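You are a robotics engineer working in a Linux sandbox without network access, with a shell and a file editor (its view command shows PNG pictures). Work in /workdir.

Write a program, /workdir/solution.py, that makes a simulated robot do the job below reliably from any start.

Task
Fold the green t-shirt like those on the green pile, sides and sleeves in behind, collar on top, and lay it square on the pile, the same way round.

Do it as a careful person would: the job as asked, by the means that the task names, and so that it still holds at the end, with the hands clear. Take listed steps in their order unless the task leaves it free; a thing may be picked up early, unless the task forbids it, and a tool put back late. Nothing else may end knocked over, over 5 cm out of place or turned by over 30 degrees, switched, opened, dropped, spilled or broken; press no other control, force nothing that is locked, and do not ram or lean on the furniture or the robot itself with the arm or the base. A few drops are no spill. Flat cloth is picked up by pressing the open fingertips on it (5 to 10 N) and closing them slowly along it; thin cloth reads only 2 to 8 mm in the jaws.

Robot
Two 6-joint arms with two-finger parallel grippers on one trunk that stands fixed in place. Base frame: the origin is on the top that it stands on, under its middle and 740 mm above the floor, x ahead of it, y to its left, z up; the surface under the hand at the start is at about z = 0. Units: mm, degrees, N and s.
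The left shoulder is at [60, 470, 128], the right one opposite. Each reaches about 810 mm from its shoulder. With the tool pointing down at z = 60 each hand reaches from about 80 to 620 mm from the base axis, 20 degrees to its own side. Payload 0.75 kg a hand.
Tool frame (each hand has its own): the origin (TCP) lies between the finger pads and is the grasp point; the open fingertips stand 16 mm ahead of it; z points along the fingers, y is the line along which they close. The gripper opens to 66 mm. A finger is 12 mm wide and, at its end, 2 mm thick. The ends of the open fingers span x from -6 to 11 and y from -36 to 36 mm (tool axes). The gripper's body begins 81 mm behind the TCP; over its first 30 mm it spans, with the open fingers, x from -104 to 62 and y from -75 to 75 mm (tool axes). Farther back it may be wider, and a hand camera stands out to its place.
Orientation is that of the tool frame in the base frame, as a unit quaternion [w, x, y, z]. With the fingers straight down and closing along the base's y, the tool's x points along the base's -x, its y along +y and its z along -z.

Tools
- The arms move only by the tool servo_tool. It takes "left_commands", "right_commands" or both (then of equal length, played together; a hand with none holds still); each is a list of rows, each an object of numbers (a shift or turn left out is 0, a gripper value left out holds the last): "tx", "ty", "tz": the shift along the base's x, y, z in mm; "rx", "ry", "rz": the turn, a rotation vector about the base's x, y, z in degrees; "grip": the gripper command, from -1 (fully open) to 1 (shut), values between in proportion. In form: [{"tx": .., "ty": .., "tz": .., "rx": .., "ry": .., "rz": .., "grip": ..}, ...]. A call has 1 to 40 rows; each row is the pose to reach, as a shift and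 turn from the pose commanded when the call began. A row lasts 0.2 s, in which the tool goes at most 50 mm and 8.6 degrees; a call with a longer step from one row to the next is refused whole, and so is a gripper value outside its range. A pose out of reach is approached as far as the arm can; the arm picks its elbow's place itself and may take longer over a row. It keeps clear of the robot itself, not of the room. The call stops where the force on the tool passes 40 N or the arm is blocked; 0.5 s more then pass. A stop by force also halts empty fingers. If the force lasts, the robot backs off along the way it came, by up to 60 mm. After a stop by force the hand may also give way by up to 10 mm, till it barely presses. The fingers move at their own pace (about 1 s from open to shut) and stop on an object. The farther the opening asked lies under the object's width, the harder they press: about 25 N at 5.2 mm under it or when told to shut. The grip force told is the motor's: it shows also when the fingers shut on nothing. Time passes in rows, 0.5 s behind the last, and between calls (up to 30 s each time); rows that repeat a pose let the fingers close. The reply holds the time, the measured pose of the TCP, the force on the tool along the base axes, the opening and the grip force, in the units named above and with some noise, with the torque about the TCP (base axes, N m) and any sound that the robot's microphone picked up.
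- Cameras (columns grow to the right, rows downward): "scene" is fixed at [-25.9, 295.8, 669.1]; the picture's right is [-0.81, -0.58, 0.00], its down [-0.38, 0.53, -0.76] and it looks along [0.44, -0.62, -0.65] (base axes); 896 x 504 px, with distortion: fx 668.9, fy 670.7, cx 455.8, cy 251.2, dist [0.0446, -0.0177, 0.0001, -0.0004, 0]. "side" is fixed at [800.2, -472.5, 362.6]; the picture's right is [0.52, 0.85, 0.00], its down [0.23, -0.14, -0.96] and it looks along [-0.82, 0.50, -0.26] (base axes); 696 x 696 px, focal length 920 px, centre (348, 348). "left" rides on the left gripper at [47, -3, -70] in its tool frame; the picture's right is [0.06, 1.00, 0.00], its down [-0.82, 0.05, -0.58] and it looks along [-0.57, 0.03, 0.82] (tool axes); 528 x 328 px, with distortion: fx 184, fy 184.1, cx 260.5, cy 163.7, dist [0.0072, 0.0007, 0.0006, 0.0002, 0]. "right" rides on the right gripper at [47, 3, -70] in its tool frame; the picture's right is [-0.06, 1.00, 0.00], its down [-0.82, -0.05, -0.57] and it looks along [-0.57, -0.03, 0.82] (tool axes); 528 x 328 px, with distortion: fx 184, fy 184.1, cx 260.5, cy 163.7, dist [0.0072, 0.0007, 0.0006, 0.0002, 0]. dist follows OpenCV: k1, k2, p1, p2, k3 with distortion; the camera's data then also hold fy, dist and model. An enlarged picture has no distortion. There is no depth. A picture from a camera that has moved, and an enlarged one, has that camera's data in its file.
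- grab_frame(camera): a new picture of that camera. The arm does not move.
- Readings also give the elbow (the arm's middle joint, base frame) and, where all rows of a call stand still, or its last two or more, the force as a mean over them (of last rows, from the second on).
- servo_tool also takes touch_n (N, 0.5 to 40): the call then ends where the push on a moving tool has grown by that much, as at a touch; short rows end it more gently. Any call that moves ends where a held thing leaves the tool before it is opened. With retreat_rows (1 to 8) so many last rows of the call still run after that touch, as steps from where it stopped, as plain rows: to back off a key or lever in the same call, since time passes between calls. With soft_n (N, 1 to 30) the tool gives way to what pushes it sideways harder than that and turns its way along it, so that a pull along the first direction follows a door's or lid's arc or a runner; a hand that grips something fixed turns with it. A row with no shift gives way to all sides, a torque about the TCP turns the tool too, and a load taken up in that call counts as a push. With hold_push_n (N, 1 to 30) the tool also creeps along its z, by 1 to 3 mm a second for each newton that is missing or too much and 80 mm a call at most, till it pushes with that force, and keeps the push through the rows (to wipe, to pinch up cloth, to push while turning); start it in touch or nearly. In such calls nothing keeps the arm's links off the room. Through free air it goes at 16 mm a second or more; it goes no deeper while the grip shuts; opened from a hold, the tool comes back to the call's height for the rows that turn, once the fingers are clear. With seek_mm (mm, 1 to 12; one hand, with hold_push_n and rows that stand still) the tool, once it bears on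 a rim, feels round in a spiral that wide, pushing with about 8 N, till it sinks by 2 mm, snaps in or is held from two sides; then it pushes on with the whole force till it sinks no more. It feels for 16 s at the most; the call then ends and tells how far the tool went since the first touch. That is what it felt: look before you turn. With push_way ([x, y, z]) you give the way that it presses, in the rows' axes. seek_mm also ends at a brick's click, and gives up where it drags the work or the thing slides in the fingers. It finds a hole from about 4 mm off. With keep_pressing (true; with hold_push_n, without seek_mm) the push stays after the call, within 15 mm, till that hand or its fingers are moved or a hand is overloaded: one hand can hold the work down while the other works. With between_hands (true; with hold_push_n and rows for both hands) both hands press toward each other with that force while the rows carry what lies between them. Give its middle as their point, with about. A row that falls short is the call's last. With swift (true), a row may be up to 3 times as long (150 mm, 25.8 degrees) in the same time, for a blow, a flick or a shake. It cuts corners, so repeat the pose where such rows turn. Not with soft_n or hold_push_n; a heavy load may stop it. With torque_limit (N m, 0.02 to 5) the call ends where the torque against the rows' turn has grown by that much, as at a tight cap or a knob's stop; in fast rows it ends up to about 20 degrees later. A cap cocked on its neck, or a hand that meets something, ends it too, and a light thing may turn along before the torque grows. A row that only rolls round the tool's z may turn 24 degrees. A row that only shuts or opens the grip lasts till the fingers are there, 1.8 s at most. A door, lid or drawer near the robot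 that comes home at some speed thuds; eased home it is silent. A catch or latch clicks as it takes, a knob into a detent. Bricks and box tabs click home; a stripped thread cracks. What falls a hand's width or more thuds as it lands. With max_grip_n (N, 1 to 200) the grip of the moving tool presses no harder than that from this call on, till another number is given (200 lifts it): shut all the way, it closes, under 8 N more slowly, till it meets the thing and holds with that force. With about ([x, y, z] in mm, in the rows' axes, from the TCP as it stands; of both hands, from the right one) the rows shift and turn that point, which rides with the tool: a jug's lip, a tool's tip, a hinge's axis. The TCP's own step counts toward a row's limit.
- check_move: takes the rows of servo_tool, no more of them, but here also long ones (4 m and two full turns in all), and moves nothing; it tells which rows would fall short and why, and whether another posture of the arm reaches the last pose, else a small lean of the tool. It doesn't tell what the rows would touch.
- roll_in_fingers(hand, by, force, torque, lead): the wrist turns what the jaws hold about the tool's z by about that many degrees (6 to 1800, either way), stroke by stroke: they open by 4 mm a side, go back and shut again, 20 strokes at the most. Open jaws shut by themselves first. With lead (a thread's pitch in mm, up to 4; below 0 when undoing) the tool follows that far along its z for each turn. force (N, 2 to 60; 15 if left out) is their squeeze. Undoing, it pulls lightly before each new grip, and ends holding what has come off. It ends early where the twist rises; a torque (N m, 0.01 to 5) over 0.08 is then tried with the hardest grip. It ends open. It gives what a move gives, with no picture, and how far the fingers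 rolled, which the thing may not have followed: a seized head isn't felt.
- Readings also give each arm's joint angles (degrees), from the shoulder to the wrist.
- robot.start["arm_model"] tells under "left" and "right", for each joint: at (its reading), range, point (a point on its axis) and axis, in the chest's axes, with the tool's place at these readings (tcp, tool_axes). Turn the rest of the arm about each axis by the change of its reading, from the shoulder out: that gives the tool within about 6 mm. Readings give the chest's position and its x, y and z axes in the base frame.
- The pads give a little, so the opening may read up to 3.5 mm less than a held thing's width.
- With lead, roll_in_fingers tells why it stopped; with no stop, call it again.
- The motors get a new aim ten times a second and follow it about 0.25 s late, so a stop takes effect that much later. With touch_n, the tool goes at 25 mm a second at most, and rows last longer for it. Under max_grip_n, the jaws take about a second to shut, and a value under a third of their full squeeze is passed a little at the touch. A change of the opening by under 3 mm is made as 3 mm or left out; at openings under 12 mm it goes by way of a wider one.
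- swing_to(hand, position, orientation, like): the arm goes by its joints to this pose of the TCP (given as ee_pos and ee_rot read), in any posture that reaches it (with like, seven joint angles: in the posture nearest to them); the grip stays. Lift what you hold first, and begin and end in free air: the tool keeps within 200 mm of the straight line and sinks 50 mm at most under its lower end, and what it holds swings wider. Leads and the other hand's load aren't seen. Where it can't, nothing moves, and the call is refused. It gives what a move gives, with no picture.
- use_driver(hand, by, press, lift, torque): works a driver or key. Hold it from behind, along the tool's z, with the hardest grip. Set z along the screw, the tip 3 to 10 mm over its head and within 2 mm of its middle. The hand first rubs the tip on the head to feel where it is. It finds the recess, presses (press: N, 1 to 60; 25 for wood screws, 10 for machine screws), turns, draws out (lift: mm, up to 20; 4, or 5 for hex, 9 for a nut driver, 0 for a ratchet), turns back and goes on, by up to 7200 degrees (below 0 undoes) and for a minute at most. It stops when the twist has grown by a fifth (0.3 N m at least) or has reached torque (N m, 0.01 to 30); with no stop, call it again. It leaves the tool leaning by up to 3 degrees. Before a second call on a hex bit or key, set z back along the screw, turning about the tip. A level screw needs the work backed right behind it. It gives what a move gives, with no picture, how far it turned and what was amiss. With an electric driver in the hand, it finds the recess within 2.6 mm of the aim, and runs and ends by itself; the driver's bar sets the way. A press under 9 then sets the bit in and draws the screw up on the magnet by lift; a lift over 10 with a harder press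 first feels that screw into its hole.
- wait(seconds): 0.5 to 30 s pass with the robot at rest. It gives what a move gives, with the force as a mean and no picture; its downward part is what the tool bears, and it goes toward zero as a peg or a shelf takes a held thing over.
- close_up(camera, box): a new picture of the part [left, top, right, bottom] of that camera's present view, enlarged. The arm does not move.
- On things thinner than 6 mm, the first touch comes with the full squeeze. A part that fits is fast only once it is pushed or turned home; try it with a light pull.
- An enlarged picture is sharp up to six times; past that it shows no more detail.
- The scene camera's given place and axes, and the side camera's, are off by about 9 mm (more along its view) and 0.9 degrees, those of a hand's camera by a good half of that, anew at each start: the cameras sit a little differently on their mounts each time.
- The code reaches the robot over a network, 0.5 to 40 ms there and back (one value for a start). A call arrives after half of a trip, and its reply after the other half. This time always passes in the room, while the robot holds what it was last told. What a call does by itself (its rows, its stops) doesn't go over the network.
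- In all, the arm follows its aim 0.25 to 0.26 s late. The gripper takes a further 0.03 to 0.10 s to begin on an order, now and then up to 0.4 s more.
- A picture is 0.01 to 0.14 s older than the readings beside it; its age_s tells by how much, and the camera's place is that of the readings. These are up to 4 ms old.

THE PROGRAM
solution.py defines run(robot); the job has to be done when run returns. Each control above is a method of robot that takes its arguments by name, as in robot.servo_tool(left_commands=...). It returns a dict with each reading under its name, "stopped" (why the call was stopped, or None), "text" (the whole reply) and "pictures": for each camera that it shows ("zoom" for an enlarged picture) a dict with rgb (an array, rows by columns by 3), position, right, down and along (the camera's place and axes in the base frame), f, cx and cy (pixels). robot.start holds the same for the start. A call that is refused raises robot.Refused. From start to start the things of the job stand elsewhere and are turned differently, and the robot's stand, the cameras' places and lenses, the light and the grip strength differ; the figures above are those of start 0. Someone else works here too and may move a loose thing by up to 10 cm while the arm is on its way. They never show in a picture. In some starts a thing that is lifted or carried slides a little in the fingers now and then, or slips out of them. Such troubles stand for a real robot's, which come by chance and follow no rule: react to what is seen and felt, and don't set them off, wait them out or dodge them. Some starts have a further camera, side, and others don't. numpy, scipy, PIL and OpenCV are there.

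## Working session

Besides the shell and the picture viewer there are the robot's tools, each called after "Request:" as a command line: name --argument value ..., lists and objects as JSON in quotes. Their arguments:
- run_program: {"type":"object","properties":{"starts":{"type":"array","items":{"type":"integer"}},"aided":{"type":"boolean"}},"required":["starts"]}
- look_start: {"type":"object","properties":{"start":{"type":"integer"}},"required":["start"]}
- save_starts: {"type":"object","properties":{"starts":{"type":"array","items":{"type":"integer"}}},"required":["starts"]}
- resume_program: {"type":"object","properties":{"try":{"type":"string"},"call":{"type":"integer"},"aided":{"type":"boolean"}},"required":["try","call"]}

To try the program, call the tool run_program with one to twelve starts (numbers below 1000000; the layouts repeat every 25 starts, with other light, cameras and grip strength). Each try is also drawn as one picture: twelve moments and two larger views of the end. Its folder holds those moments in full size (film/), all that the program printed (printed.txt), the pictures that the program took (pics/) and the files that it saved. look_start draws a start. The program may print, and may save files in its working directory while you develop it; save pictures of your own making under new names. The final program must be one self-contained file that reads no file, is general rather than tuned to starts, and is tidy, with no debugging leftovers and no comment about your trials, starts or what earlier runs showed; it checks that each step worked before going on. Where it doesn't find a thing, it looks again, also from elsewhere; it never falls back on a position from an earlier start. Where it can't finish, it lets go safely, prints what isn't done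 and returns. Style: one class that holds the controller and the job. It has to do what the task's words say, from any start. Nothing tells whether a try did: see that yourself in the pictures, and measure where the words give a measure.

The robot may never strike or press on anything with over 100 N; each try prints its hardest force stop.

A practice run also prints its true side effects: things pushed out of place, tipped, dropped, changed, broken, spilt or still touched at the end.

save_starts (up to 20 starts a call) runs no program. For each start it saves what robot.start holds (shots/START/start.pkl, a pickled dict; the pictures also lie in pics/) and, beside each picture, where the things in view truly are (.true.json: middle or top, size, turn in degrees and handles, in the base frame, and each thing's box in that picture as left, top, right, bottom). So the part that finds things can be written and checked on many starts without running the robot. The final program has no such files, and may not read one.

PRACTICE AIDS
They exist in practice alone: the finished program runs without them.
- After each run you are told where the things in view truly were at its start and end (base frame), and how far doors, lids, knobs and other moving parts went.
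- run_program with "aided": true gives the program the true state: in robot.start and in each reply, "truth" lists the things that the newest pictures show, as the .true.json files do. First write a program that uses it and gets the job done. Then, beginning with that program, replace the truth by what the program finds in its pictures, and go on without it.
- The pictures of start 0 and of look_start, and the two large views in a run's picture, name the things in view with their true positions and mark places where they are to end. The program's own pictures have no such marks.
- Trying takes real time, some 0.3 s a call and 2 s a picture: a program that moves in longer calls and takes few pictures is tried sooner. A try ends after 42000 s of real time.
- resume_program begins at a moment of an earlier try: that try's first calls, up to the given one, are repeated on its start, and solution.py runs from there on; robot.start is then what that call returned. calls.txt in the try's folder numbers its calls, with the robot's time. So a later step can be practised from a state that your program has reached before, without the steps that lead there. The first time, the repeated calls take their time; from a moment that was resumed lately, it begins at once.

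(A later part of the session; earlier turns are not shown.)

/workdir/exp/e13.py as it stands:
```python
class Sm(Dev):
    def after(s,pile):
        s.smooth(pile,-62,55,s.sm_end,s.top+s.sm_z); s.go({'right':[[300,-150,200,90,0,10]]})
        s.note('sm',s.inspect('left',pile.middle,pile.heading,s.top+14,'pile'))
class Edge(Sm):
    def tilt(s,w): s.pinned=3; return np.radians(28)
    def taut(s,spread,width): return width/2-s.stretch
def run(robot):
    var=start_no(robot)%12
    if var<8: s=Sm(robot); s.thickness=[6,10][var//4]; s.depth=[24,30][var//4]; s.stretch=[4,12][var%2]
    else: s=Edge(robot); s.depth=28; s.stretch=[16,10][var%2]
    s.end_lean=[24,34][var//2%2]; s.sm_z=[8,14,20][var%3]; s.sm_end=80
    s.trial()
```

View /workdir/view/a.jpg

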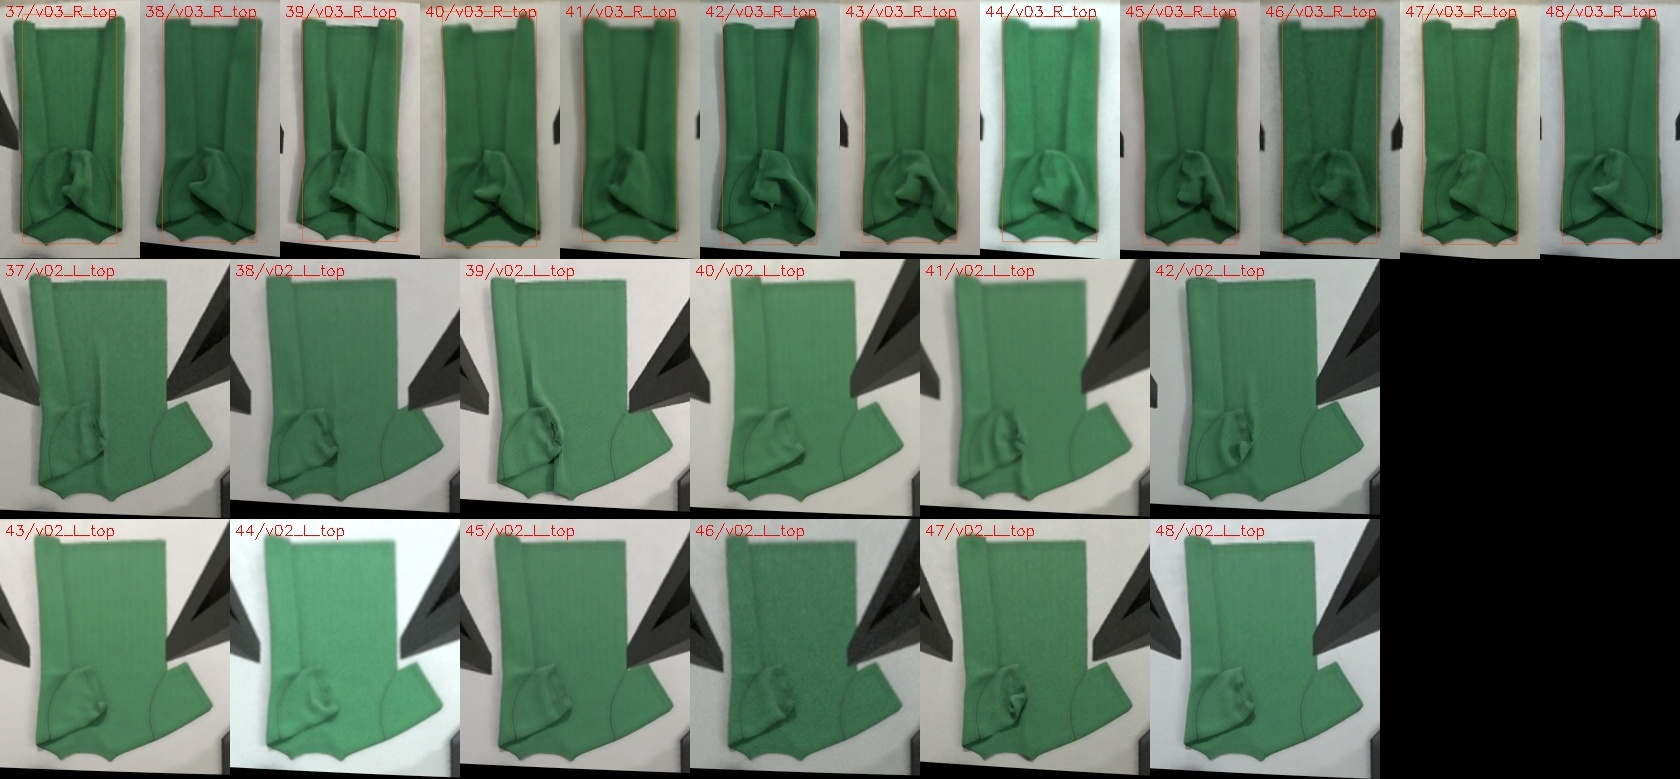

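```bash
cd /workdir; wc -l src/*.py exp/e13.py; cat src/core.py
```

```text
  354 src/core.py
  353 src/core_015.py
  192 src/dev.py
  365 src/job.py
  342 src/job_015.py
   55 src/wrap.py
   13 exp/e13.py
 1674 total
from types import SimpleNamespace

import cv2
import numpy as np
from scipy.ndimage import map_coordinates
from scipy.spatial.transform import Rotation

HANDS = ("left", "right")
SIDE = {"left": 1, "right": -1}
PARK = {"left": [300, 400, 280, -20, 0, 0], "right": [300, -420, 280, 20, 0, 0]}
UP = np.array([0.0, 0.0, 1.0])
ALONG, ACROSS = 0, 1
TIP = 16.0            # fingertips ahead of the TCP
OPENING = 66.0
STEP = 2.0            # mesh of the grids on which pictures are measured
CLOTH_Z = 2.5         # height at which the border of flat cloth is seen

# Half the outline of a t-shirt, (along from its middle toward the hem, across), as a first guess for the fit:
# neck line, shoulder, the cuff's two ends, armpit, hem corner.
TEE = np.array([[-209, 0], [-212, 25], [-218, 42], [-226, 52], [-212, 70], [-187, 135], [-157, 195],
                [-115, 263], [-21, 204], [-38, 166], [226, 166]], float)
NECK, CUFF_TOP, CUFF_LOW, ARMPIT, HEM = 3, 7, 8, 9, 10

# Expected size of an arm's errors: six joint zeros, then the turn and shift of its camera on the mount.
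ARM_SPREAD = np.r_[np.radians([1.5, 1.5, 1.5, 2.5, 2.0, 2.5]), np.radians([0.5] * 3), [3.0] * 3]


class ShirtFolder:
    class Failed(Exception):
        """A step could not be done."""

    def __init__(self, robot):
        self.robot = robot
        self.state = robot.start
        self.links, self.mount, self.errors, self.aim, self.yaw = {}, {}, {}, {}, {}
        for hand in HANDS:
            model = robot.start["arm_model"][hand]
            points = np.array(model["point"] + [model["tcp"]], float) + robot.start["chest position"]
            shoulder, elbow, wrist, tcp = points[[1, 3, 5, 7]]
            self.links[hand] = shoulder, *np.linalg.norm([elbow - shoulder, wrist - elbow, tcp - wrist], axis=1)
            self.aim[hand] = self.reading(hand)
            self.mount[hand] = np.linalg.inv(self.aim[hand]) @ self.given_pose(robot.start["pictures"][hand])
            self.errors[hand] = np.zeros(12)
            self.yaw[hand] = 0.0

    # ------------------------------------------------------------------ geometry

    @staticmethod
    def frame(rotation, position):
        pose = np.eye(4)
        pose[:3, :3], pose[:3, 3] = rotation, position
        return pose

    @staticmethod
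    def turn(vector):
        return cv2.Rodrigues(np.asarray(vector, float))[0]

    @staticmethod
    def way(degrees):
        return np.array([np.cos(np.radians(degrees)), np.sin(np.radians(degrees))])

    def axes(self, degrees):
        return np.array([self.way(degrees), self.way(degrees + 90)])

    @staticmethod
    def heading(vector):
        return np.degrees(np.arctan2(vector[1], vector[0]))

    def pose_of(self, place):
        """A place is (x, y, z of the fingertips, yaw, lean of the tips toward x, toward y)."""
        rotation = (self.turn(np.radians([place[5], -place[4], 0])) @ self.turn(UP * np.radians(place[3]))
                    @ np.diag([-1.0, 1.0, -1.0]))
        return self.frame(rotation, place[:3] - TIP * rotation[:, 2])

    def place_of(self, pose, near_yaw):
        fingers = pose[:3, 2]
        lean = fingers[:2] / max(np.hypot(*fingers[:2]), 1e-9) * np.degrees(np.arccos(np.clip(-fingers[2], -1, 1)))
        yaw = self.heading(self.turn(np.radians([-lean[1], lean[0], 0])) @ -pose[:3, 0])
        return np.r_[pose[:3, 3] + TIP * fingers, near_yaw + (yaw - near_yaw + 180) % 360 - 180, lean]

    def joints(self, hand, pose):
        """The six joint axes, and a point on each, with the tool at this pose."""
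        shoulder, upper, fore, tool = self.links[hand]
        wrist = pose[:3, 3] - tool * pose[:3, 2]
        span = np.linalg.norm(wrist - shoulder)
        out = (wrist - shoulder) / span
        pitch = np.array([-out[1], out[0], 0]) / np.hypot(*out[:2])
        along = (upper ** 2 - fore ** 2 + span ** 2) / (2 * span)
        elbow = shoulder + out * along + np.cross(out, pitch) * np.sqrt(max(upper ** 2 - along ** 2, 0))
        forearm = (wrist - elbow) / np.linalg.norm(wrist - elbow)
        bend = np.cross(forearm, pose[:3, 2])
        axes = UP, pitch, pitch, forearm, bend / np.linalg.norm(bend), pose[:3, 2]
        return axes, (shoulder, shoulder, elbow, wrist, wrist, wrist)

    def true_pose(self, hand, pose, errors=None, joints=None):
        """Where the tool is when the motors read this pose."""
        errors = self.errors[hand] if errors is None else errors
        change = np.eye(4)
        for axis, point, angle in zip(*(joints or self.joints(hand, pose)), errors):
            rotation = self.turn(axis * angle)
            change = change @ self.frame(rotation, point - rotation @ point)
        return change @ pose

    def motor_pose(self, hand, place):
        """What the motors must read for the fingertips to be at this place."""
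        wanted = pose = self.pose_of(place)
        for _ in range(3):
            pose = pose @ np.linalg.inv(self.true_pose(hand, pose)) @ wanted
        return pose

    def reading(self, hand):
        w, x, y, z = self.state[hand + "_ee_rot"]
        return self.frame(Rotation.from_quat([x, y, z, w]).as_matrix(), self.state[hand + "_ee_pos"])

    def where(self, hand):
        return self.place_of(self.true_pose(hand, self.reading(hand)), self.yaw[hand])

    def aimed(self, hand):
        return self.place_of(self.true_pose(hand, self.aim[hand]), self.yaw[hand])

    def spare_reach(self, hand, place):
        shoulder, upper, fore, tool = self.links[hand]
        pose = self.motor_pose(hand, place)
        return upper + fore - np.linalg.norm(pose[:3, 3] - tool * pose[:3, 2] - shoulder)

    def reachable(self, hand, place, margin=7):
        """The place, with the fingers leaning away from the shoulder as far as the arm and its wrist need."""
        place = np.array(place, float)
        outward = place[:2] - self.links[hand][0][:2]
        for _ in range(60):
            axes = self.joints(hand, self.motor_pose(hand, place))[0]
            if self.spare_reach(hand, place) >= margin and axes[3] @ axes[5] > np.cos(np.radians(122)):
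                break
            place[4:] += outward / np.linalg.norm(outward)
        return place

    # ------------------------------------------------------------------ motion

    def rows_through(self, starts, legs, speed):
        """Places row by row for hands that go through their waypoints in step."""
        rows = {hand: [] for hand in legs}
        last = dict(starts)
        for index in range(max(map(len, legs.values()))):
            goals = {hand: np.asarray(way[min(index, len(way) - 1)], float) for hand, way in legs.items()}
            steps = [goals[hand] - last[hand] for hand in legs]
            count = max(1, *(int(np.ceil(max(np.linalg.norm(s[:3]) / speed, np.linalg.norm(s[3:]) / 7.8)))
                             for s in steps))
            for hand, step in zip(legs, steps):
                rows[hand] += [last[hand] + step * (k + 1) / count for k in range(count)]
            last = goals
        return rows

    def play(self, rows, grips=None, **options):
        """Send rows of places, with openings in mm, as shifts from the pose last aimed at."""
        for first in range(0, len(next(iter(rows.values()))), 40):
            commands = {}
            for hand, places in rows.items():
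                base, commands[hand + "_commands"] = self.aim[hand], []
                for index, place in enumerate(places[first:first + 40], first):
                    pose = self.motor_pose(hand, place)
                    twist = Rotation.from_matrix(pose[:3, :3] @ base[:3, :3].T).as_rotvec(degrees=True)
                    row = dict(zip(("tx", "ty", "tz", "rx", "ry", "rz"),
                                   map(float, (*(pose[:3, 3] - base[:3, 3]), *twist))))
                    if grips and hand in grips:
                        opening = np.broadcast_to(grips[hand], len(places))[index]
                        row["grip"] = float(np.clip(1 - 2 * opening / OPENING, -1, 1))
                    commands[hand + "_commands"].append(row)
                self.aim[hand], self.yaw[hand] = pose, place[3]
            self.state = self.robot.servo_tool(**commands, **options)
            if self.state["stopped"] or "out of reach" in self.state["text"]:
                for hand in rows:
                    self.aim[hand] = self.reading(hand)
                return False
        return True

    def move(self, legs, speed=44.0, grips=None, free=True, **options):
        """Go through waypoints. A free hand starts from where it is, which takes out what it lagged behind."""
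        if free:
            self.aim.update({hand: self.reading(hand) for hand in legs})
        return self.play(self.rows_through({hand: self.aimed(hand) for hand in legs}, legs, speed), grips, **options)

    def go(self, legs, **options):
        return self.move({hand: [self.reachable(hand, place) for place in way] for hand, way in legs.items()}, **options)

    def park(self, hand):
        self.go({hand: [PARK[hand]]}, grips={hand: OPENING})

    # ------------------------------------------------------------------ pictures

    def given_pose(self, picture):
        left, _, right = np.linalg.svd(np.array([picture["right"], picture["down"], picture["along"]], float).T)
        return self.frame(left @ right, picture["position"])

    def look(self, hand):
        picture = self.robot.grab_frame(camera=hand)["pictures"][hand]
        return self.view_of(hand, picture)

    def look_from(self, hand, place):
        self.go({hand: [place]}, grips={hand: OPENING})
        self.state = self.robot.wait(seconds=0.5)
        return self.look(hand)

    def view_of(self, hand, picture):
        view = dict(picture, hand=hand, tool=self.given_pose(picture) @ np.linalg.inv(self.mount[hand]))
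        view["joints"] = self.joints(hand, view["tool"])
        view["lens"] = (np.array([[picture["f"], 0, picture["cx"]], [0, picture.get("fy", picture["f"]), picture["cy"]],
                                  [0, 0, 1.0]]), np.array(picture.get("dist", np.zeros(5)), float))
        return view

    def camera_pose(self, view, errors=None):
        hand = view["hand"]
        errors = self.errors[hand] if errors is None else errors
        return (self.true_pose(hand, view["tool"], errors, view["joints"]) @ self.mount[hand]
                @ self.frame(self.turn(errors[6:9]), errors[9:]))

    @staticmethod
    def rays(view, pixels):
        flat = cv2.undistortPoints(np.asarray(pixels, float).reshape(-1, 1, 2), *view["lens"]).reshape(-1, 2)
        return np.c_[flat, np.ones(len(flat))]

    @staticmethod
    def on_level(camera, rays, height):
        ways = rays @ camera[:3, :3].T
        return camera[:2, 3] + ways[:, :2] * ((height - camera[2, 3]) / np.minimum(ways[:, 2], -0.02))[:, None]

    def pixels_of(self, view, points):
        camera = self.camera_pose(view)
        local = (points - camera[:3, 3]) @ camera[:3, :3]
        x, y = (local[..., k] / np.maximum(local[..., 2], 1.0) for k in (0, 1))
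        matrix, (k1, k2, p1, p2, _) = view["lens"]
        square = np.minimum(x * x + y * y, 5.0)
        scale = 1 + k1 * square + k2 * square ** 2
        x, y = (x * scale + 2 * p1 * x * y + p2 * (square + 2 * x * x),
                y * scale + 2 * p2 * x * y + p1 * (square + 2 * y * y))
        return (matrix[0, 0] * x + matrix[0, 2]).astype(np.float32), (matrix[1, 1] * y + matrix[1, 2]).astype(np.float32)

    @staticmethod
    def is_green(rgb):
        smooth = cv2.GaussianBlur(rgb.astype(np.float32), (0, 0), 0.7)
        return (smooth[..., 1] - smooth[..., ::2].max(axis=2)) / (smooth[..., 1] + 12) > 0.16

    def border(self, view):
        """Rays to the border between green cloth and the light top, and to points just outside it."""
        green = self.is_green(view["rgb"]).astype(np.uint8)
        contours = [c[:, 0] for c in cv2.findContours(green, cv2.RETR_EXTERNAL, cv2.CHAIN_APPROX_NONE)[0]
                    if cv2.contourArea(c) > 200]
        if not contours:
            return np.zeros((0, 3)), np.zeros((0, 3))
        points = np.vstack(contours)[::3]
        points = points[(points > 4).all(axis=1) & (points < np.array(green.shape[::-1]) - 5).all(axis=1)]
        slope = np.dstack(np.gradient(cv2.GaussianBlur(green.astype(np.float32), (0, 0), 1.5))[::-1])
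        outward = -slope[points[:, 1], points[:, 0]]
        outward /= np.linalg.norm(outward, axis=1, keepdims=True) + 1e-9
        offsets = np.arange(-3, 4.01, 0.5)
        samples = points[:, None] + outward[:, None] * offsets[:, None]
        profile = map_coordinates(view["rgb"][..., ::2].sum(axis=2, dtype=float), samples.T[::-1], order=1).T
        dark, light = profile[:, :2].mean(axis=1), profile[:, -2:].mean(axis=1)
        share = np.clip((light[:, None] - profile) / (light - dark + 1e-6)[:, None], 0, 1)
        points = points + outward * (offsets[0] - 0.25 + 0.5 * share.sum(axis=1))[:, None]
        clear = (light > dark + 60) & (light > 140)
        if not clear.any():
            return np.zeros((0, 3)), np.zeros((0, 3))
        return self.rays(view, points[clear]), self.rays(view, (points + outward[:, ::-1] * [-1, 1])[clear])

    def plan_view(self, view, grid, height):
        """The picture redrawn on a grid of table points, and for each: 1 cloth, -1 bare, 0 hidden."""
        columns, rows = self.pixels_of(view, np.dstack([grid, np.full(grid.shape[:2], height)]))
        light = cv2.erode(cv2.blur(view["rgb"], (3, 3)).min(axis=2), np.ones((2, 2))) > 62
        kind = np.where(self.is_green(view["rgb"]), 1.0, -1.0 * light).astype(np.float32)
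        return cv2.remap(view["rgb"], columns, rows, cv2.INTER_LINEAR), cv2.remap(kind, columns, rows, cv2.INTER_LINEAR)

    def grid(self, middle, heading, half_length, half_width, step):
        """Table points in rows along the heading and columns to its left."""
        along, across = np.meshgrid(np.arange(-half_length, half_length + 0.1, step),
                                    np.arange(-half_width, half_width + 0.1, step), indexing="ij")
        return middle + along[..., None] * self.way(heading) + across[..., None] * self.way(heading + 90)

    # ------------------------------------------------------------------ the open shirt and the arms' errors

    def outline(self, shirt):
        """A shirt is (x, y, heading from neck to hem, its half outline); this gives its corners, anticlockwise."""
        half = shirt[3:].reshape(-1, 2)
        whole = np.vstack([half[:0:-1], half * [1, -1]])
        return shirt[:2] + whole @ np.array([self.way(shirt[2]), self.way(shirt[2] + 90)])

    def match_shirt(self, view):
        """The rough place of the open shirt in one picture, or None."""
        step, reach = 6.0, 372.0
        grid = self.grid(np.array([300.0, 0.0]), 0, 600, 840, step)
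        kind = self.plan_view(view, grid, CLOTH_Z)[1]
        best = 0.35, None
        for heading in range(-180, 180, 5):
            corners = np.int32((self.outline(np.r_[0, 0, heading, TEE.ravel()])[:, ::-1] + reach) / step + 0.5)
            inside = cv2.fillPoly(np.zeros((int(2 * reach / step) + 1,) * 2, np.float32), [corners], 1.0)
            score = cv2.matchTemplate(kind, 2 * inside - cv2.dilate(inside, np.ones((9, 9))), cv2.TM_CCORR)
            row, column = np.unravel_index(score.argmax(), score.shape)
            if score.max() / inside.sum() > best[0]:
                best = score.max() / inside.sum(), np.r_[grid[row, column] + reach, heading, TEE.ravel()]
        return best[1]

    def nearest_sides(self, view, errors, corners):
        """For each border point of a view: the side of the outline that it faces alike, and how far off it is."""
        camera = self.camera_pose(view, errors)
        points, ahead = (self.on_level(camera, rays, CLOTH_Z) for rays in view["border"])
        tangents = (points - ahead) / np.linalg.norm(ahead - points, axis=1, keepdims=True)
        sides = np.roll(corners, -1, axis=0) - corners
        lengths = np.linalg.norm(sides, axis=1)
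        offsets = points[:, None] - corners
        share = np.clip((offsets * sides).sum(axis=2) / lengths ** 2, 0, 1)
        gaps = np.linalg.norm(offsets - share[..., None] * sides, axis=2)
        gaps[tangents @ (sides / lengths[:, None]).T < 0.75] = 1e3
        pixel = np.linalg.norm(np.c_[points - camera[:2, 3], np.full(len(points), camera[2, 3])], axis=1) / view["f"]
        return gaps.argmin(axis=1), gaps.min(axis=1), pixel

    def adjust(self, views, shirt, gates, fit_arms=True):
        """Fit the shirt's outline and both arms' errors to the borders in all views."""
        guess = np.r_[shirt[:3], TEE.ravel(), np.zeros(24)]
        shape_spread = np.full(TEE.shape, 8.0)
        shape_spread[0, 1] = 0.01
        spread = np.r_[200, 200, 30, shape_spread.ravel(), ARM_SPREAD, ARM_SPREAD]
        values = np.r_[shirt, self.errors["left"], self.errors["right"]]
        own = {"left": slice(len(shirt), len(shirt) + 12), "right": slice(len(shirt) + 12, None)}
        free = np.arange(len(values) if fit_arms else 3)
        for gate in gates:
            normal, pull = np.diag(spread ** -2.0), (guess - values) / spread ** 2
            nudges = np.diag(spread * 1e-4)
            outlines = [self.outline((values + nudge)[:len(shirt)]) for nudge in nudges[:len(shirt)]]
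            corners = self.outline(values[:len(shirt)])
            for view in views:
                part = own[view["hand"]]
                side, gap, pixel = self.nearest_sides(view, values[part], corners)
                near = gap < gate
                view["fit"] = np.mean(gap < 3) if len(gap) else 0.0, int(np.sum(gap < 3))
                side, pixel, rays = side[near], pixel[near], view["border"][0][near]

                def misfit(corners, points):
                    run, off = (np.roll(corners, -1, axis=0) - corners)[side], points - corners[side]
                    return (run[:, 0] * off[:, 1] - run[:, 1] * off[:, 0]) / np.linalg.norm(run, axis=1)

                points = self.on_level(self.camera_pose(view, values[part]), rays, CLOTH_Z)
                now = misfit(corners, points)
                slopes = np.zeros((len(now), len(values)))
                for k, other in enumerate(outlines):
                    slopes[:, k] = (misfit(other, points) - now) / nudges[k, k]
                for k in range(len(values))[part]:
                    camera = self.camera_pose(view, (values + nudges[k])[part])
                    slopes[:, k] = (misfit(corners, self.on_level(camera, rays, CLOTH_Z)) - now) / nudges[k, k]
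                weight = 1 / (9 * (1 + (0.5 * pixel) ** 2 + (gate / 6) ** 2) * (1 + (3 * now / gate) ** 2))
                normal += slopes.T * weight @ slopes
                pull -= slopes.T @ (weight * now)
            values[free] += np.linalg.solve(normal[np.ix_(free, free)], pull[free])
        for hand in HANDS:
            self.errors[hand] = values[own[hand]]
        return values[:len(shirt)]
```

```bash
cd /workdir; cat src/job.py
```

```text
    def survey_shirt(self):
        """Find the open shirt. Its outline, seen from eight poses, also shows the errors of both arms."""
        tour = {"right": [[-155, 0, 284, 0, 0, 0], [15, -150, 145, 90, 0, 0],
                          [195, 0, 185, 175, 5, 9], [15, -30, 185, -70, 0, 10]],
                "left": [[-155, 100, 284, 0, 0, 0], [15, 150, 145, -90, 0, 0],
                         [135, 100, 135, -170, 10, -17], [15, 70, 185, 80, 0, -20]]}
        for _ in range(3):
            shirt, views = self.spot_shirt(), []
            middle = np.r_[shirt[:2], 0, 0, 0, 0]
            for hand, places in tour.items():
                for place in places:
                    views.append(self.look_from(hand, middle + place))
                    views[-1]["border"] = self.border(views[-1])
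                    shirt = self.adjust(views, shirt, (60, 40, 25, 12))
                self.park(hand)
            self.shirt = self.adjust(views, shirt, (8, 5, 5))
            if min(view["fit"][1] for view in views) >= 60:
                return
            self.errors = {hand: np.zeros(12) for hand in HANDS}
        raise self.Failed("the views of the open shirt do not agree")

    def spot_shirt(self):
        for hand, y in (("right", -100), ("right", -250), ("left", 100)):
            shirt = self.match_shirt(self.look_from(hand, [130, y, 284, 0, 0, 0]))
            if shirt is not None:
                return shirt
            self.park(hand)
        raise self.Failed("no open green t-shirt was seen")

    def overlook(self):
        return self.look_from("right", np.r_[self.on_shirt(-155, 0), 284, self.shirt[2], 0, 0])

    def follow_shirt(self):
        """Look at the shirt again and take up any shift of it."""
        view = self.overlook()
        view["border"] = self.border(view)
        self.shirt = self.adjust([view], self.shirt, (20, 10, 6), fit_arms=False)
        return view

    def on_shirt(self, along, across):
        return self.shirt[:2] + np.array([along, across]) @ self.axes(self.shirt[2])

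    # ------------------------------------------------------------------ folded things

    def patches(self, view, middle, heading, height):
        """The table points of each green patch round a place. A print does not part a patch."""
        grid = self.grid(np.asarray(middle, float), heading, 330, 330, STEP)
        green = cv2.morphologyEx(np.uint8(self.plan_view(view, grid, height)[1] > 0), cv2.MORPH_OPEN, np.ones((2, 2)))
        if self.lies_open:
            eye = self.camera_pose(view)[:3, 3]
            seen = eye[:2] + (self.outline(self.shirt) - eye[:2]) * (eye[2] - height) / (eye[2] - CLOTH_Z)
            corners = np.int32((seen - grid[0, 0]) @ self.axes(heading).T / STEP)[:, ::-1].copy()
            cv2.polylines(cv2.fillPoly(green, [corners], 0), [corners], True, 0, thickness=11)
        count, labels = cv2.connectedComponents(cv2.morphologyEx(green, cv2.MORPH_CLOSE, np.ones((25, 3))))
        patches = [grid[(labels == label) & (green > 0)] for label in range(1, count)]
        return [points for points in patches if len(points) * STEP ** 2 > 12000]

    def measure(self, view, middle, heading, height):
        """The box round the folded thing nearest to a place, with the thing's points in the box's axes, or None."""
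        patches = self.patches(view, middle, heading, height)
        points = min(patches, key=lambda patch: np.linalg.norm(patch.mean(axis=0) - middle), default=None)
        if points is None or np.linalg.norm(points.mean(axis=0) - middle) > 160:
            return None

        def area(angle):
            return np.prod(np.ptp(np.percentile(points[::3] @ self.axes(angle).T, [1.5, 98.5], axis=0), axis=0))

        heading = min(heading + np.arange(-44, 45, 4.0), key=area)
        heading = min(heading + np.arange(-3, 3.1, 0.5), key=area)
        box = SimpleNamespace(heading=heading, height=height, view=view, points=points @ self.axes(heading).T)
        near, far = np.sort(box.points[:, 0])[[2, -3]] + [-2, 2]
        right, left = self.extent(box, ACROSS, near + 20, far - 20)
        centre = np.array([near + far, right + left]) / 2
        box.middle, box.length, box.width = centre @ self.axes(heading), far - near, left - right
        box.points -= centre
        return box

    @staticmethod
    def extent(box, axis, start, end):
        """Where the thing in a box begins and ends along one axis, over a stretch of the other."""
        cuts = [box.points[abs(box.points[:, 1 - axis] - station) < 2, axis] for station in np.arange(start, end + 1, 4)]
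        ends = [(cut.min() - 0.5, cut.max() + 0.5) for cut in cuts if len(cut)]
        return np.median(ends, axis=0) if ends else np.zeros(2)

    def on_box(self, box, along, across):
        return box.middle + np.array([along, across]) @ self.axes(box.heading)

    def inspect(self, hand, middle, heading, height, what):
        """Measure a folded thing from above, following it if it is not where it was thought."""
        for shift in (0, 0, 0, -SIDE[hand] * 100, 0, SIDE[hand] * 100, 0):
            place = np.r_[middle + np.array([-48, shift]) @ self.axes(heading), 235 + height, heading,
                          -10 * self.way(heading)]
            box = self.measure(self.look_from(hand, place), middle, heading, height)
            if box is not None:
                if not shift and np.linalg.norm(box.middle - middle) < 25 and abs(box.heading - heading) < 12:
                    return box
                middle, heading = box.middle, box.heading
        raise self.Failed(f"the {what} was not found")

    def top_of(self, box):
        """The level at which a second view of a thing's print agrees best with the first."""
        place = np.r_[self.on_box(box, -48, -150), 235 + box.height, box.heading, -10 * self.way(box.heading)]
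        return self.level(box, (box.view, self.look_from("left", place)))

    def level(self, box, views):
        grid = self.grid(box.middle, box.heading, 0.42 * box.length, 0.42 * box.width, STEP)

        def likeness(height):
            (first, seen), (second, also_seen) = (self.plan_view(view, grid, height) for view in views)
            both = cv2.erode(np.uint8((seen != 0) & (also_seen != 0)), np.ones((5, 5))) > 0
            return np.corrcoef(first[both].sum(axis=1), second[both].sum(axis=1))[0, 1] if both.sum() > 500 else -1

        return max(np.arange(10.0, 130.0, 2.0), key=likeness)

    def find_pile(self):
        """Find the green patch that is not the open shirt, and measure it and its height."""
        for place in ([200, 300, 260, 0, 0, 0], [230, 150, 260, 0, 0, 0], [300, 400, 260, 0, 0, 0]):
            patches = self.patches(self.look_from("left", place), [330, 250], 0, 30)
            if patches:
                pile = self.inspect("left", max(patches, key=len).mean(axis=0), 0.0, 30, "pile")
                self.top = self.top_of(pile) + 5
                return self.measure(pile.view, pile.middle, pile.heading, self.top - 10)
        raise self.Failed("no green pile was seen")

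    # ------------------------------------------------------------------ grips

    def pinch(self, spots, opening):
        """Pinch an edge. A spot is (the inner finger's point, the heading over the edge, yaw, lean)."""
        def place(hand, width, above=0):
            point, outward, yaw, lean = spots[hand]
            return np.r_[point + self.way(outward) * max(width, 6) / 2, 6 + above, yaw, lean]

        return self.shut(place, spots, opening, 5)

    def clamp(self, spots, opening=62.0):
        """Take all layers of an edge: the inner finger pins them while the outer one sweeps along the top."""
        def place(hand, width, above=0):
            point, outward, yaw = spots[hand]
            half = max(width, 6) / 2
            tilt = self.tilt(2 * half)
            return np.r_[point + self.way(outward) * half * np.cos(tilt),
                         above + 4 + max(half * np.sin(tilt), self.pinned - half * np.sin(tilt)),
                         yaw, -self.way(outward) * np.degrees(tilt)]

        return self.shut(place, spots, opening, 10)

    def tilt(self, width):
        self.pinned = self.thickness
        return np.arcsin(min(self.thickness / width, 0.42))

    def shut(self, place, hands, opening, count):
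        """Come down on the cloth and close along it; gives the thickness that each hand holds."""
        self.go({hand: [place(hand, opening, 80), place(hand, opening, 26)] for hand in hands},
                grips=dict.fromkeys(hands, opening))
        widths = [opening] * 3 + list(np.linspace(opening, 0, count + 1)[1:]) + [0, 0]
        if not (self.move({hand: [place(hand, opening)] for hand in hands}, speed=15)
                and self.play({hand: [place(hand, width) for width in widths] for hand in hands},
                              dict.fromkeys(hands, widths), hold_push_n=7, push_way=[0, 0, -1])):
            return dict.fromkeys(hands, 0.0)
        for hand in hands:
            self.aim[hand][2, 3] = self.reading(hand)[2, 3] - 8
        return {hand: self.state[hand + "_width"] for hand in hands}

    def let_go(self, hands, shift):
        """Open on the spot and draw the fingers off along the way that the held edge has to fall."""
        ends = {hand: self.aimed(hand) for hand in hands}
        self.play({hand: [end] * 3 + [self.reachable(hand, end + np.r_[shift * share, 0, 0, 0], 2)
                                      for share in (0.3, 0.6, 1)] for hand, end in ends.items()},
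                  dict.fromkeys(ends, 36))
        self.go({hand: [end + np.r_[shift + 50 * UP, 0, 0, 0]] for hand, end in ends.items()})

    @staticmethod
    def arc(start, end, rise, count):
        """Places along an arc whose height is this share of half its span."""
        shares = np.arange(1, count + 1) / count
        places = start + (end - start) * (0.3 * (1 - np.cos(np.pi * shares)) + 0.4 * shares)[:, None]
        places[:, 2] += rise * np.linalg.norm((end - start)[:2]) / 2 * np.sin(np.pi * shares)
        return places

    def on_table(self, hand):
        """The place aimed at, on the table's top."""
        return self.aimed(hand) * [1, 1, 0, 1, 1, 1] + [0, 0, 6, 0, 0, 0]

    # ------------------------------------------------------------------ the folds

    def fold_side(self, hand):
        """Swing a cuff briskly across the back: the whole side follows it over the fold line."""
        side, heading, half = SIDE[hand], self.shirt[2], self.shirt[3:].reshape(-1, 2)
        along, across = half[CUFF_TOP] + 0.43 * (half[CUFF_LOW] - half[CUFF_TOP]) - [0, 20]
        self.pinch({hand: (self.on_shirt(along, side * across), heading + 90 * side, heading, [0, 0])}, 36)
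        start, lean = self.on_table(hand), {"left": -40, "right": -20}[hand]
        end = np.r_[self.on_shirt(along - self.slant, side * (self.pile.width + self.ease - across)), 14, heading,
                    lean * self.way(heading + 90)]
        self.swing(hand, start, [*self.arc(start, end, self.rise, 2), end])
        self.let_go([hand], np.r_[-12 * side * self.way(heading + 90), 30])

    slant, rise, ease = 16, 0.5, 13

    def swing(self, hand, start, places):
        """Swift rows, each cut down to the step that a swift row may have."""
        last, rows = self.aim[hand][:3, 3], []
        for count, place in enumerate(places, 1):
            place = np.r_[place[:3], start[3:] + (places[-1][3:] - start[3:]) * min(1, count / 2)]
            step = self.motor_pose(hand, place)[:3, 3] - last
            place[:3] -= step * max(0, 1 - 147 / max(np.linalg.norm(step), 1))
            last = self.motor_pose(hand, place)[:3, 3]
            rows.append(place)
        self.play({hand: rows}, swift=True)

    def fold_half(self, strip):
        """Carry the hem in both hands up to the shoulders."""
        heading, neck = strip.heading, -strip.length / 2
        hem = self.extent(strip, ALONG, -16, 16)[1]
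        shoulders = self.extent(strip, ACROSS, neck + 40, neck + 115)
        corners = self.extent(strip, ACROSS, hem - 70, hem - 15)
        self.hem_width = np.ptp(corners)
        spread, lean = self.hem_width / 2 - 24, {"left": -33, "right": 26}
        self.go({"right": [np.r_[self.on_box(strip, 15, -150), 150, 90, 0, 20]]})
        self.pinch({hand: (self.on_box(strip, hem - 14, corners.mean() + side * spread), heading,
                           heading - 90 * side, lean[hand] * self.way(heading + 90)) for hand, side in SIDE.items()}, 38)
        ends = {hand: np.r_[self.on_box(strip, neck + self.hem_short + 20, shoulders.mean() + side * spread), 18,
                            heading - 90 * side, np.array([-12, -25 * side]) @ self.axes(heading)]
                for hand, side in SIDE.items()}
        self.go({hand: self.arc(self.on_table(hand), ends[hand], 0.55, 8) for hand in HANDS}, free=False)
        self.let_go(HANDS, np.r_[-22 * self.way(heading), 16])
        self.go({"left": [[220, 120, 150, -60, 0, 0], PARK["left"]], "right": [[200, -200, 150, 60, 0, 0]]})

    hem_short = 20

    def turn_round(self, packet, facing, goal):
        """Lead the packet by its open end, under the fingertips, till its fold faces the robot."""
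        radius, lead = 165, packet.length / 2 - 50
        first, last = packet.middle + (radius - lead) * self.way(facing), goal - (radius - lead) * self.way(0)

        def place(share, height):
            heading = facing + (182 - facing) * share
            return np.r_[first + (last - first) * share - radius * self.way(heading), height, heading, 0, 0]

        self.go({"right": [place(0, 80), place(0, 35)]}, grips={"right": OPENING})
        self.move({"right": [place(0, 12)]}, speed=15)
        self.play({"right": [self.aimed("right")] * 3}, hold_push_n=4, push_way=[0, 0, -1])
        height = self.where("right")[2] - 1
        self.aim["right"][2, 3] = self.reading("right")[2, 3] - 1
        self.move({"right": [place(share, height) for share in np.linspace(0, 1, 13)[1:]]}, free=False)
        self.go({"right": [self.where("right") + np.r_[95 * UP, 0, 0, 0]]})

    # ------------------------------------------------------------------ the pile

    def slide_pile(self, pile, y, heading):
        """Push the pile by a long side with the open left fingers, along an arc that ends at this y and heading."""
        shares = np.linspace(0, 1, 21)
        headings = pile.heading + (heading - pile.heading) * shares
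        track = np.cumsum([np.zeros(2)] + [self.way(angle + 90) for angle in (headings[1:] + headings[:-1]) / 2], axis=0)
        track = pile.middle + track * (y - pile.middle[1]) / track[-1, 1]
        side = np.sign(pile.middle[1] - y)

        def place(index, gap, height):
            outward = side * self.way(headings[index] + 90)
            return np.r_[track[index] + outward * (self.pile.width / 2 + gap), height, headings[index] - 90, -15 * outward]

        self.go({"left": [place(0, 35, 140), place(0, 35, 70)]}, grips={"left": OPENING})
        self.go({"left": [place(0, 35, 8)]}, speed=25)
        for stretch in ([0], range(2, 7, 2), range(8, 15, 2), range(16, 21, 2)):
            self.go({"left": [place(index, 6, 8) for index in stretch]}, speed=22)
        self.go({"left": [place(20, 40, 10), place(20, 50, 140)]})
        return track[-1]

    def stack(self, packet, pile):
        """Take the packet by both sides of its open end, let it hang, and lay it collar up from the far end of the pile."""
        behind = 48
        station = packet.length / 2 - behind
        right, left = self.extent(packet, ACROSS, station - 16, station + 4)
        spread = min(left - right, self.hem_width) / 2 - self.depth
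        self.clamp({hand: (self.on_box(packet, station, (left + right) / 2 + side * spread),
                           packet.heading + 90 * side, packet.heading) for hand, side in SIDE.items()})
        spread = self.taut(spread, left - right)

        def both(box, along, height, roll, lean, across=0.0):
            return {hand: np.r_[self.on_box(box, along, across + side * spread), height, box.heading - side * roll,
                                -side * lean * self.way(box.heading + 90)] for hand, side in SIDE.items()}

        hang, far, centre = self.top + packet.length - behind, pile.length / 2, (left + right) / 2
        end = behind - packet.length / 2
        self.carry([both(packet, station - 5, 45, 20, 30, centre), both(packet, station - 25, 110, 55, 56, centre),
                    both(packet, station - 60, 190, 80, 70, centre), both(packet, station - 60, hang + 25, 90, 72, 60),
                    both(pile, far + 10, hang + 25, 90, 72)], 35)
        self.note("hang")
        self.carry([both(pile, far + 5, hang - 15, 90, 72), both(pile, far - 40, hang - 30, 100, 66),
                    both(pile, far - 100, hang - 85, 115, 55), both(pile, end + 35, self.top + 55, 138, 38),
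                    both(pile, end, self.top + 16, self.end_roll, self.end_lean)], 30)
        self.note("laid")
        path = (0, 0), (3, 3), (8, 6), (20, 8), (40, 12), (55, 30), (60, 70)
        self.play({hand: [self.reachable(hand, self.aimed(hand) + np.r_[side * out * self.way(pile.heading + 90), up, 0, 0, 0])
                          for out, up in path] for hand, side in SIDE.items()},
                  dict.fromkeys(HANDS, [12, 24, 36, 36, 36, 36, 36]))
        self.go({"right": [[300, -150, 200, 90, 0, 10]], "left": [[320, 300, 220, -90, 0, 0]]},
                grips=dict.fromkeys(HANDS, OPENING))

    depth, thickness, end_lean, stretch, end_roll = 26, 6, 32, 6, 162

    def taut(self, spread, width):
        return spread + 3 + self.stretch

    def carry(self, steps, speed):
        return self.go({hand: [step[hand] for step in steps] for hand in HANDS}, speed=speed, free=False)

    def smooth(self, pile, along, start, end, height):
        """Stroke the top layer outward on both sides at once."""
        def both(across, height):
            return {hand: [np.r_[self.on_box(pile, along, side * across), height, pile.heading - 90 * side,
                                 -side * 35 * self.way(pile.heading + 90)]] for hand, side in SIDE.items()}

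        self.go(both(start + 30, height + 70), grips=dict.fromkeys(HANDS, 24))
        self.go(both(start, height + 35))
        self.go(both(start, height), speed=12)
        self.go(both(end, height), speed=8)
        self.go(both(end + 15, height + 80))

    def note(self, what, thing=None):
        pass

    # ------------------------------------------------------------------ the job

    def work(self):
        self.go({hand: [PARK[hand]] for hand in HANDS}, grips=dict.fromkeys(HANDS, OPENING))
        self.survey_shirt()
        self.lies_open = True
        self.pile = self.find_pile()
        self.lies_open = False
        self.note("pile", self.pile)
        self.fold_side("left")
        self.go({"left": [[250, 100, 150, 0, 0, 0], PARK["left"]]}, grips={"left": OPENING})
        self.follow_shirt()
        self.note("L")
        self.fold_side("right")
        strip = self.measure(self.overlook(), self.shirt[:2], self.shirt[2], 7)
        self.note("R", strip)
        self.fold_half(strip)
        packet = self.inspect("right", self.on_box(strip, -strip.length / 4, 0), strip.heading, 14, "folded shirt")
        self.note("H", packet)
        facing, spot = packet.heading, np.array([258.0, -135.0])
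        for _ in range(3):
            self.turn_round(packet, facing, spot)
            packet = self.inspect("right", spot, 0.0, 10, "folded shirt")
            self.note("S", packet)
            facing = packet.heading + 180
            if abs(packet.heading) < 12:
                break
        self.park("right")
        home = self.inspect("left", self.pile.middle, self.pile.heading, self.top - 10, "pile")
        self.note("pile", home)
        pile = self.inspect("left", self.slide_pile(home, 145, 5), 5.0, self.top - 10, "pile")
        self.note("pile", pile)
        self.stack(packet, pile)
        self.note("on", self.inspect("left", pile.middle, pile.heading, self.top + 14, "pile"))
        self.after(pile)
        self.park("right")
        self.slide_pile(pile, home.middle[1], home.heading)
        whole = self.inspect("left", home.middle, home.heading, self.top + 14, "pile")
        self.note("end", whole)
        self.park("left")

    def after(self, pile):
        pass
```

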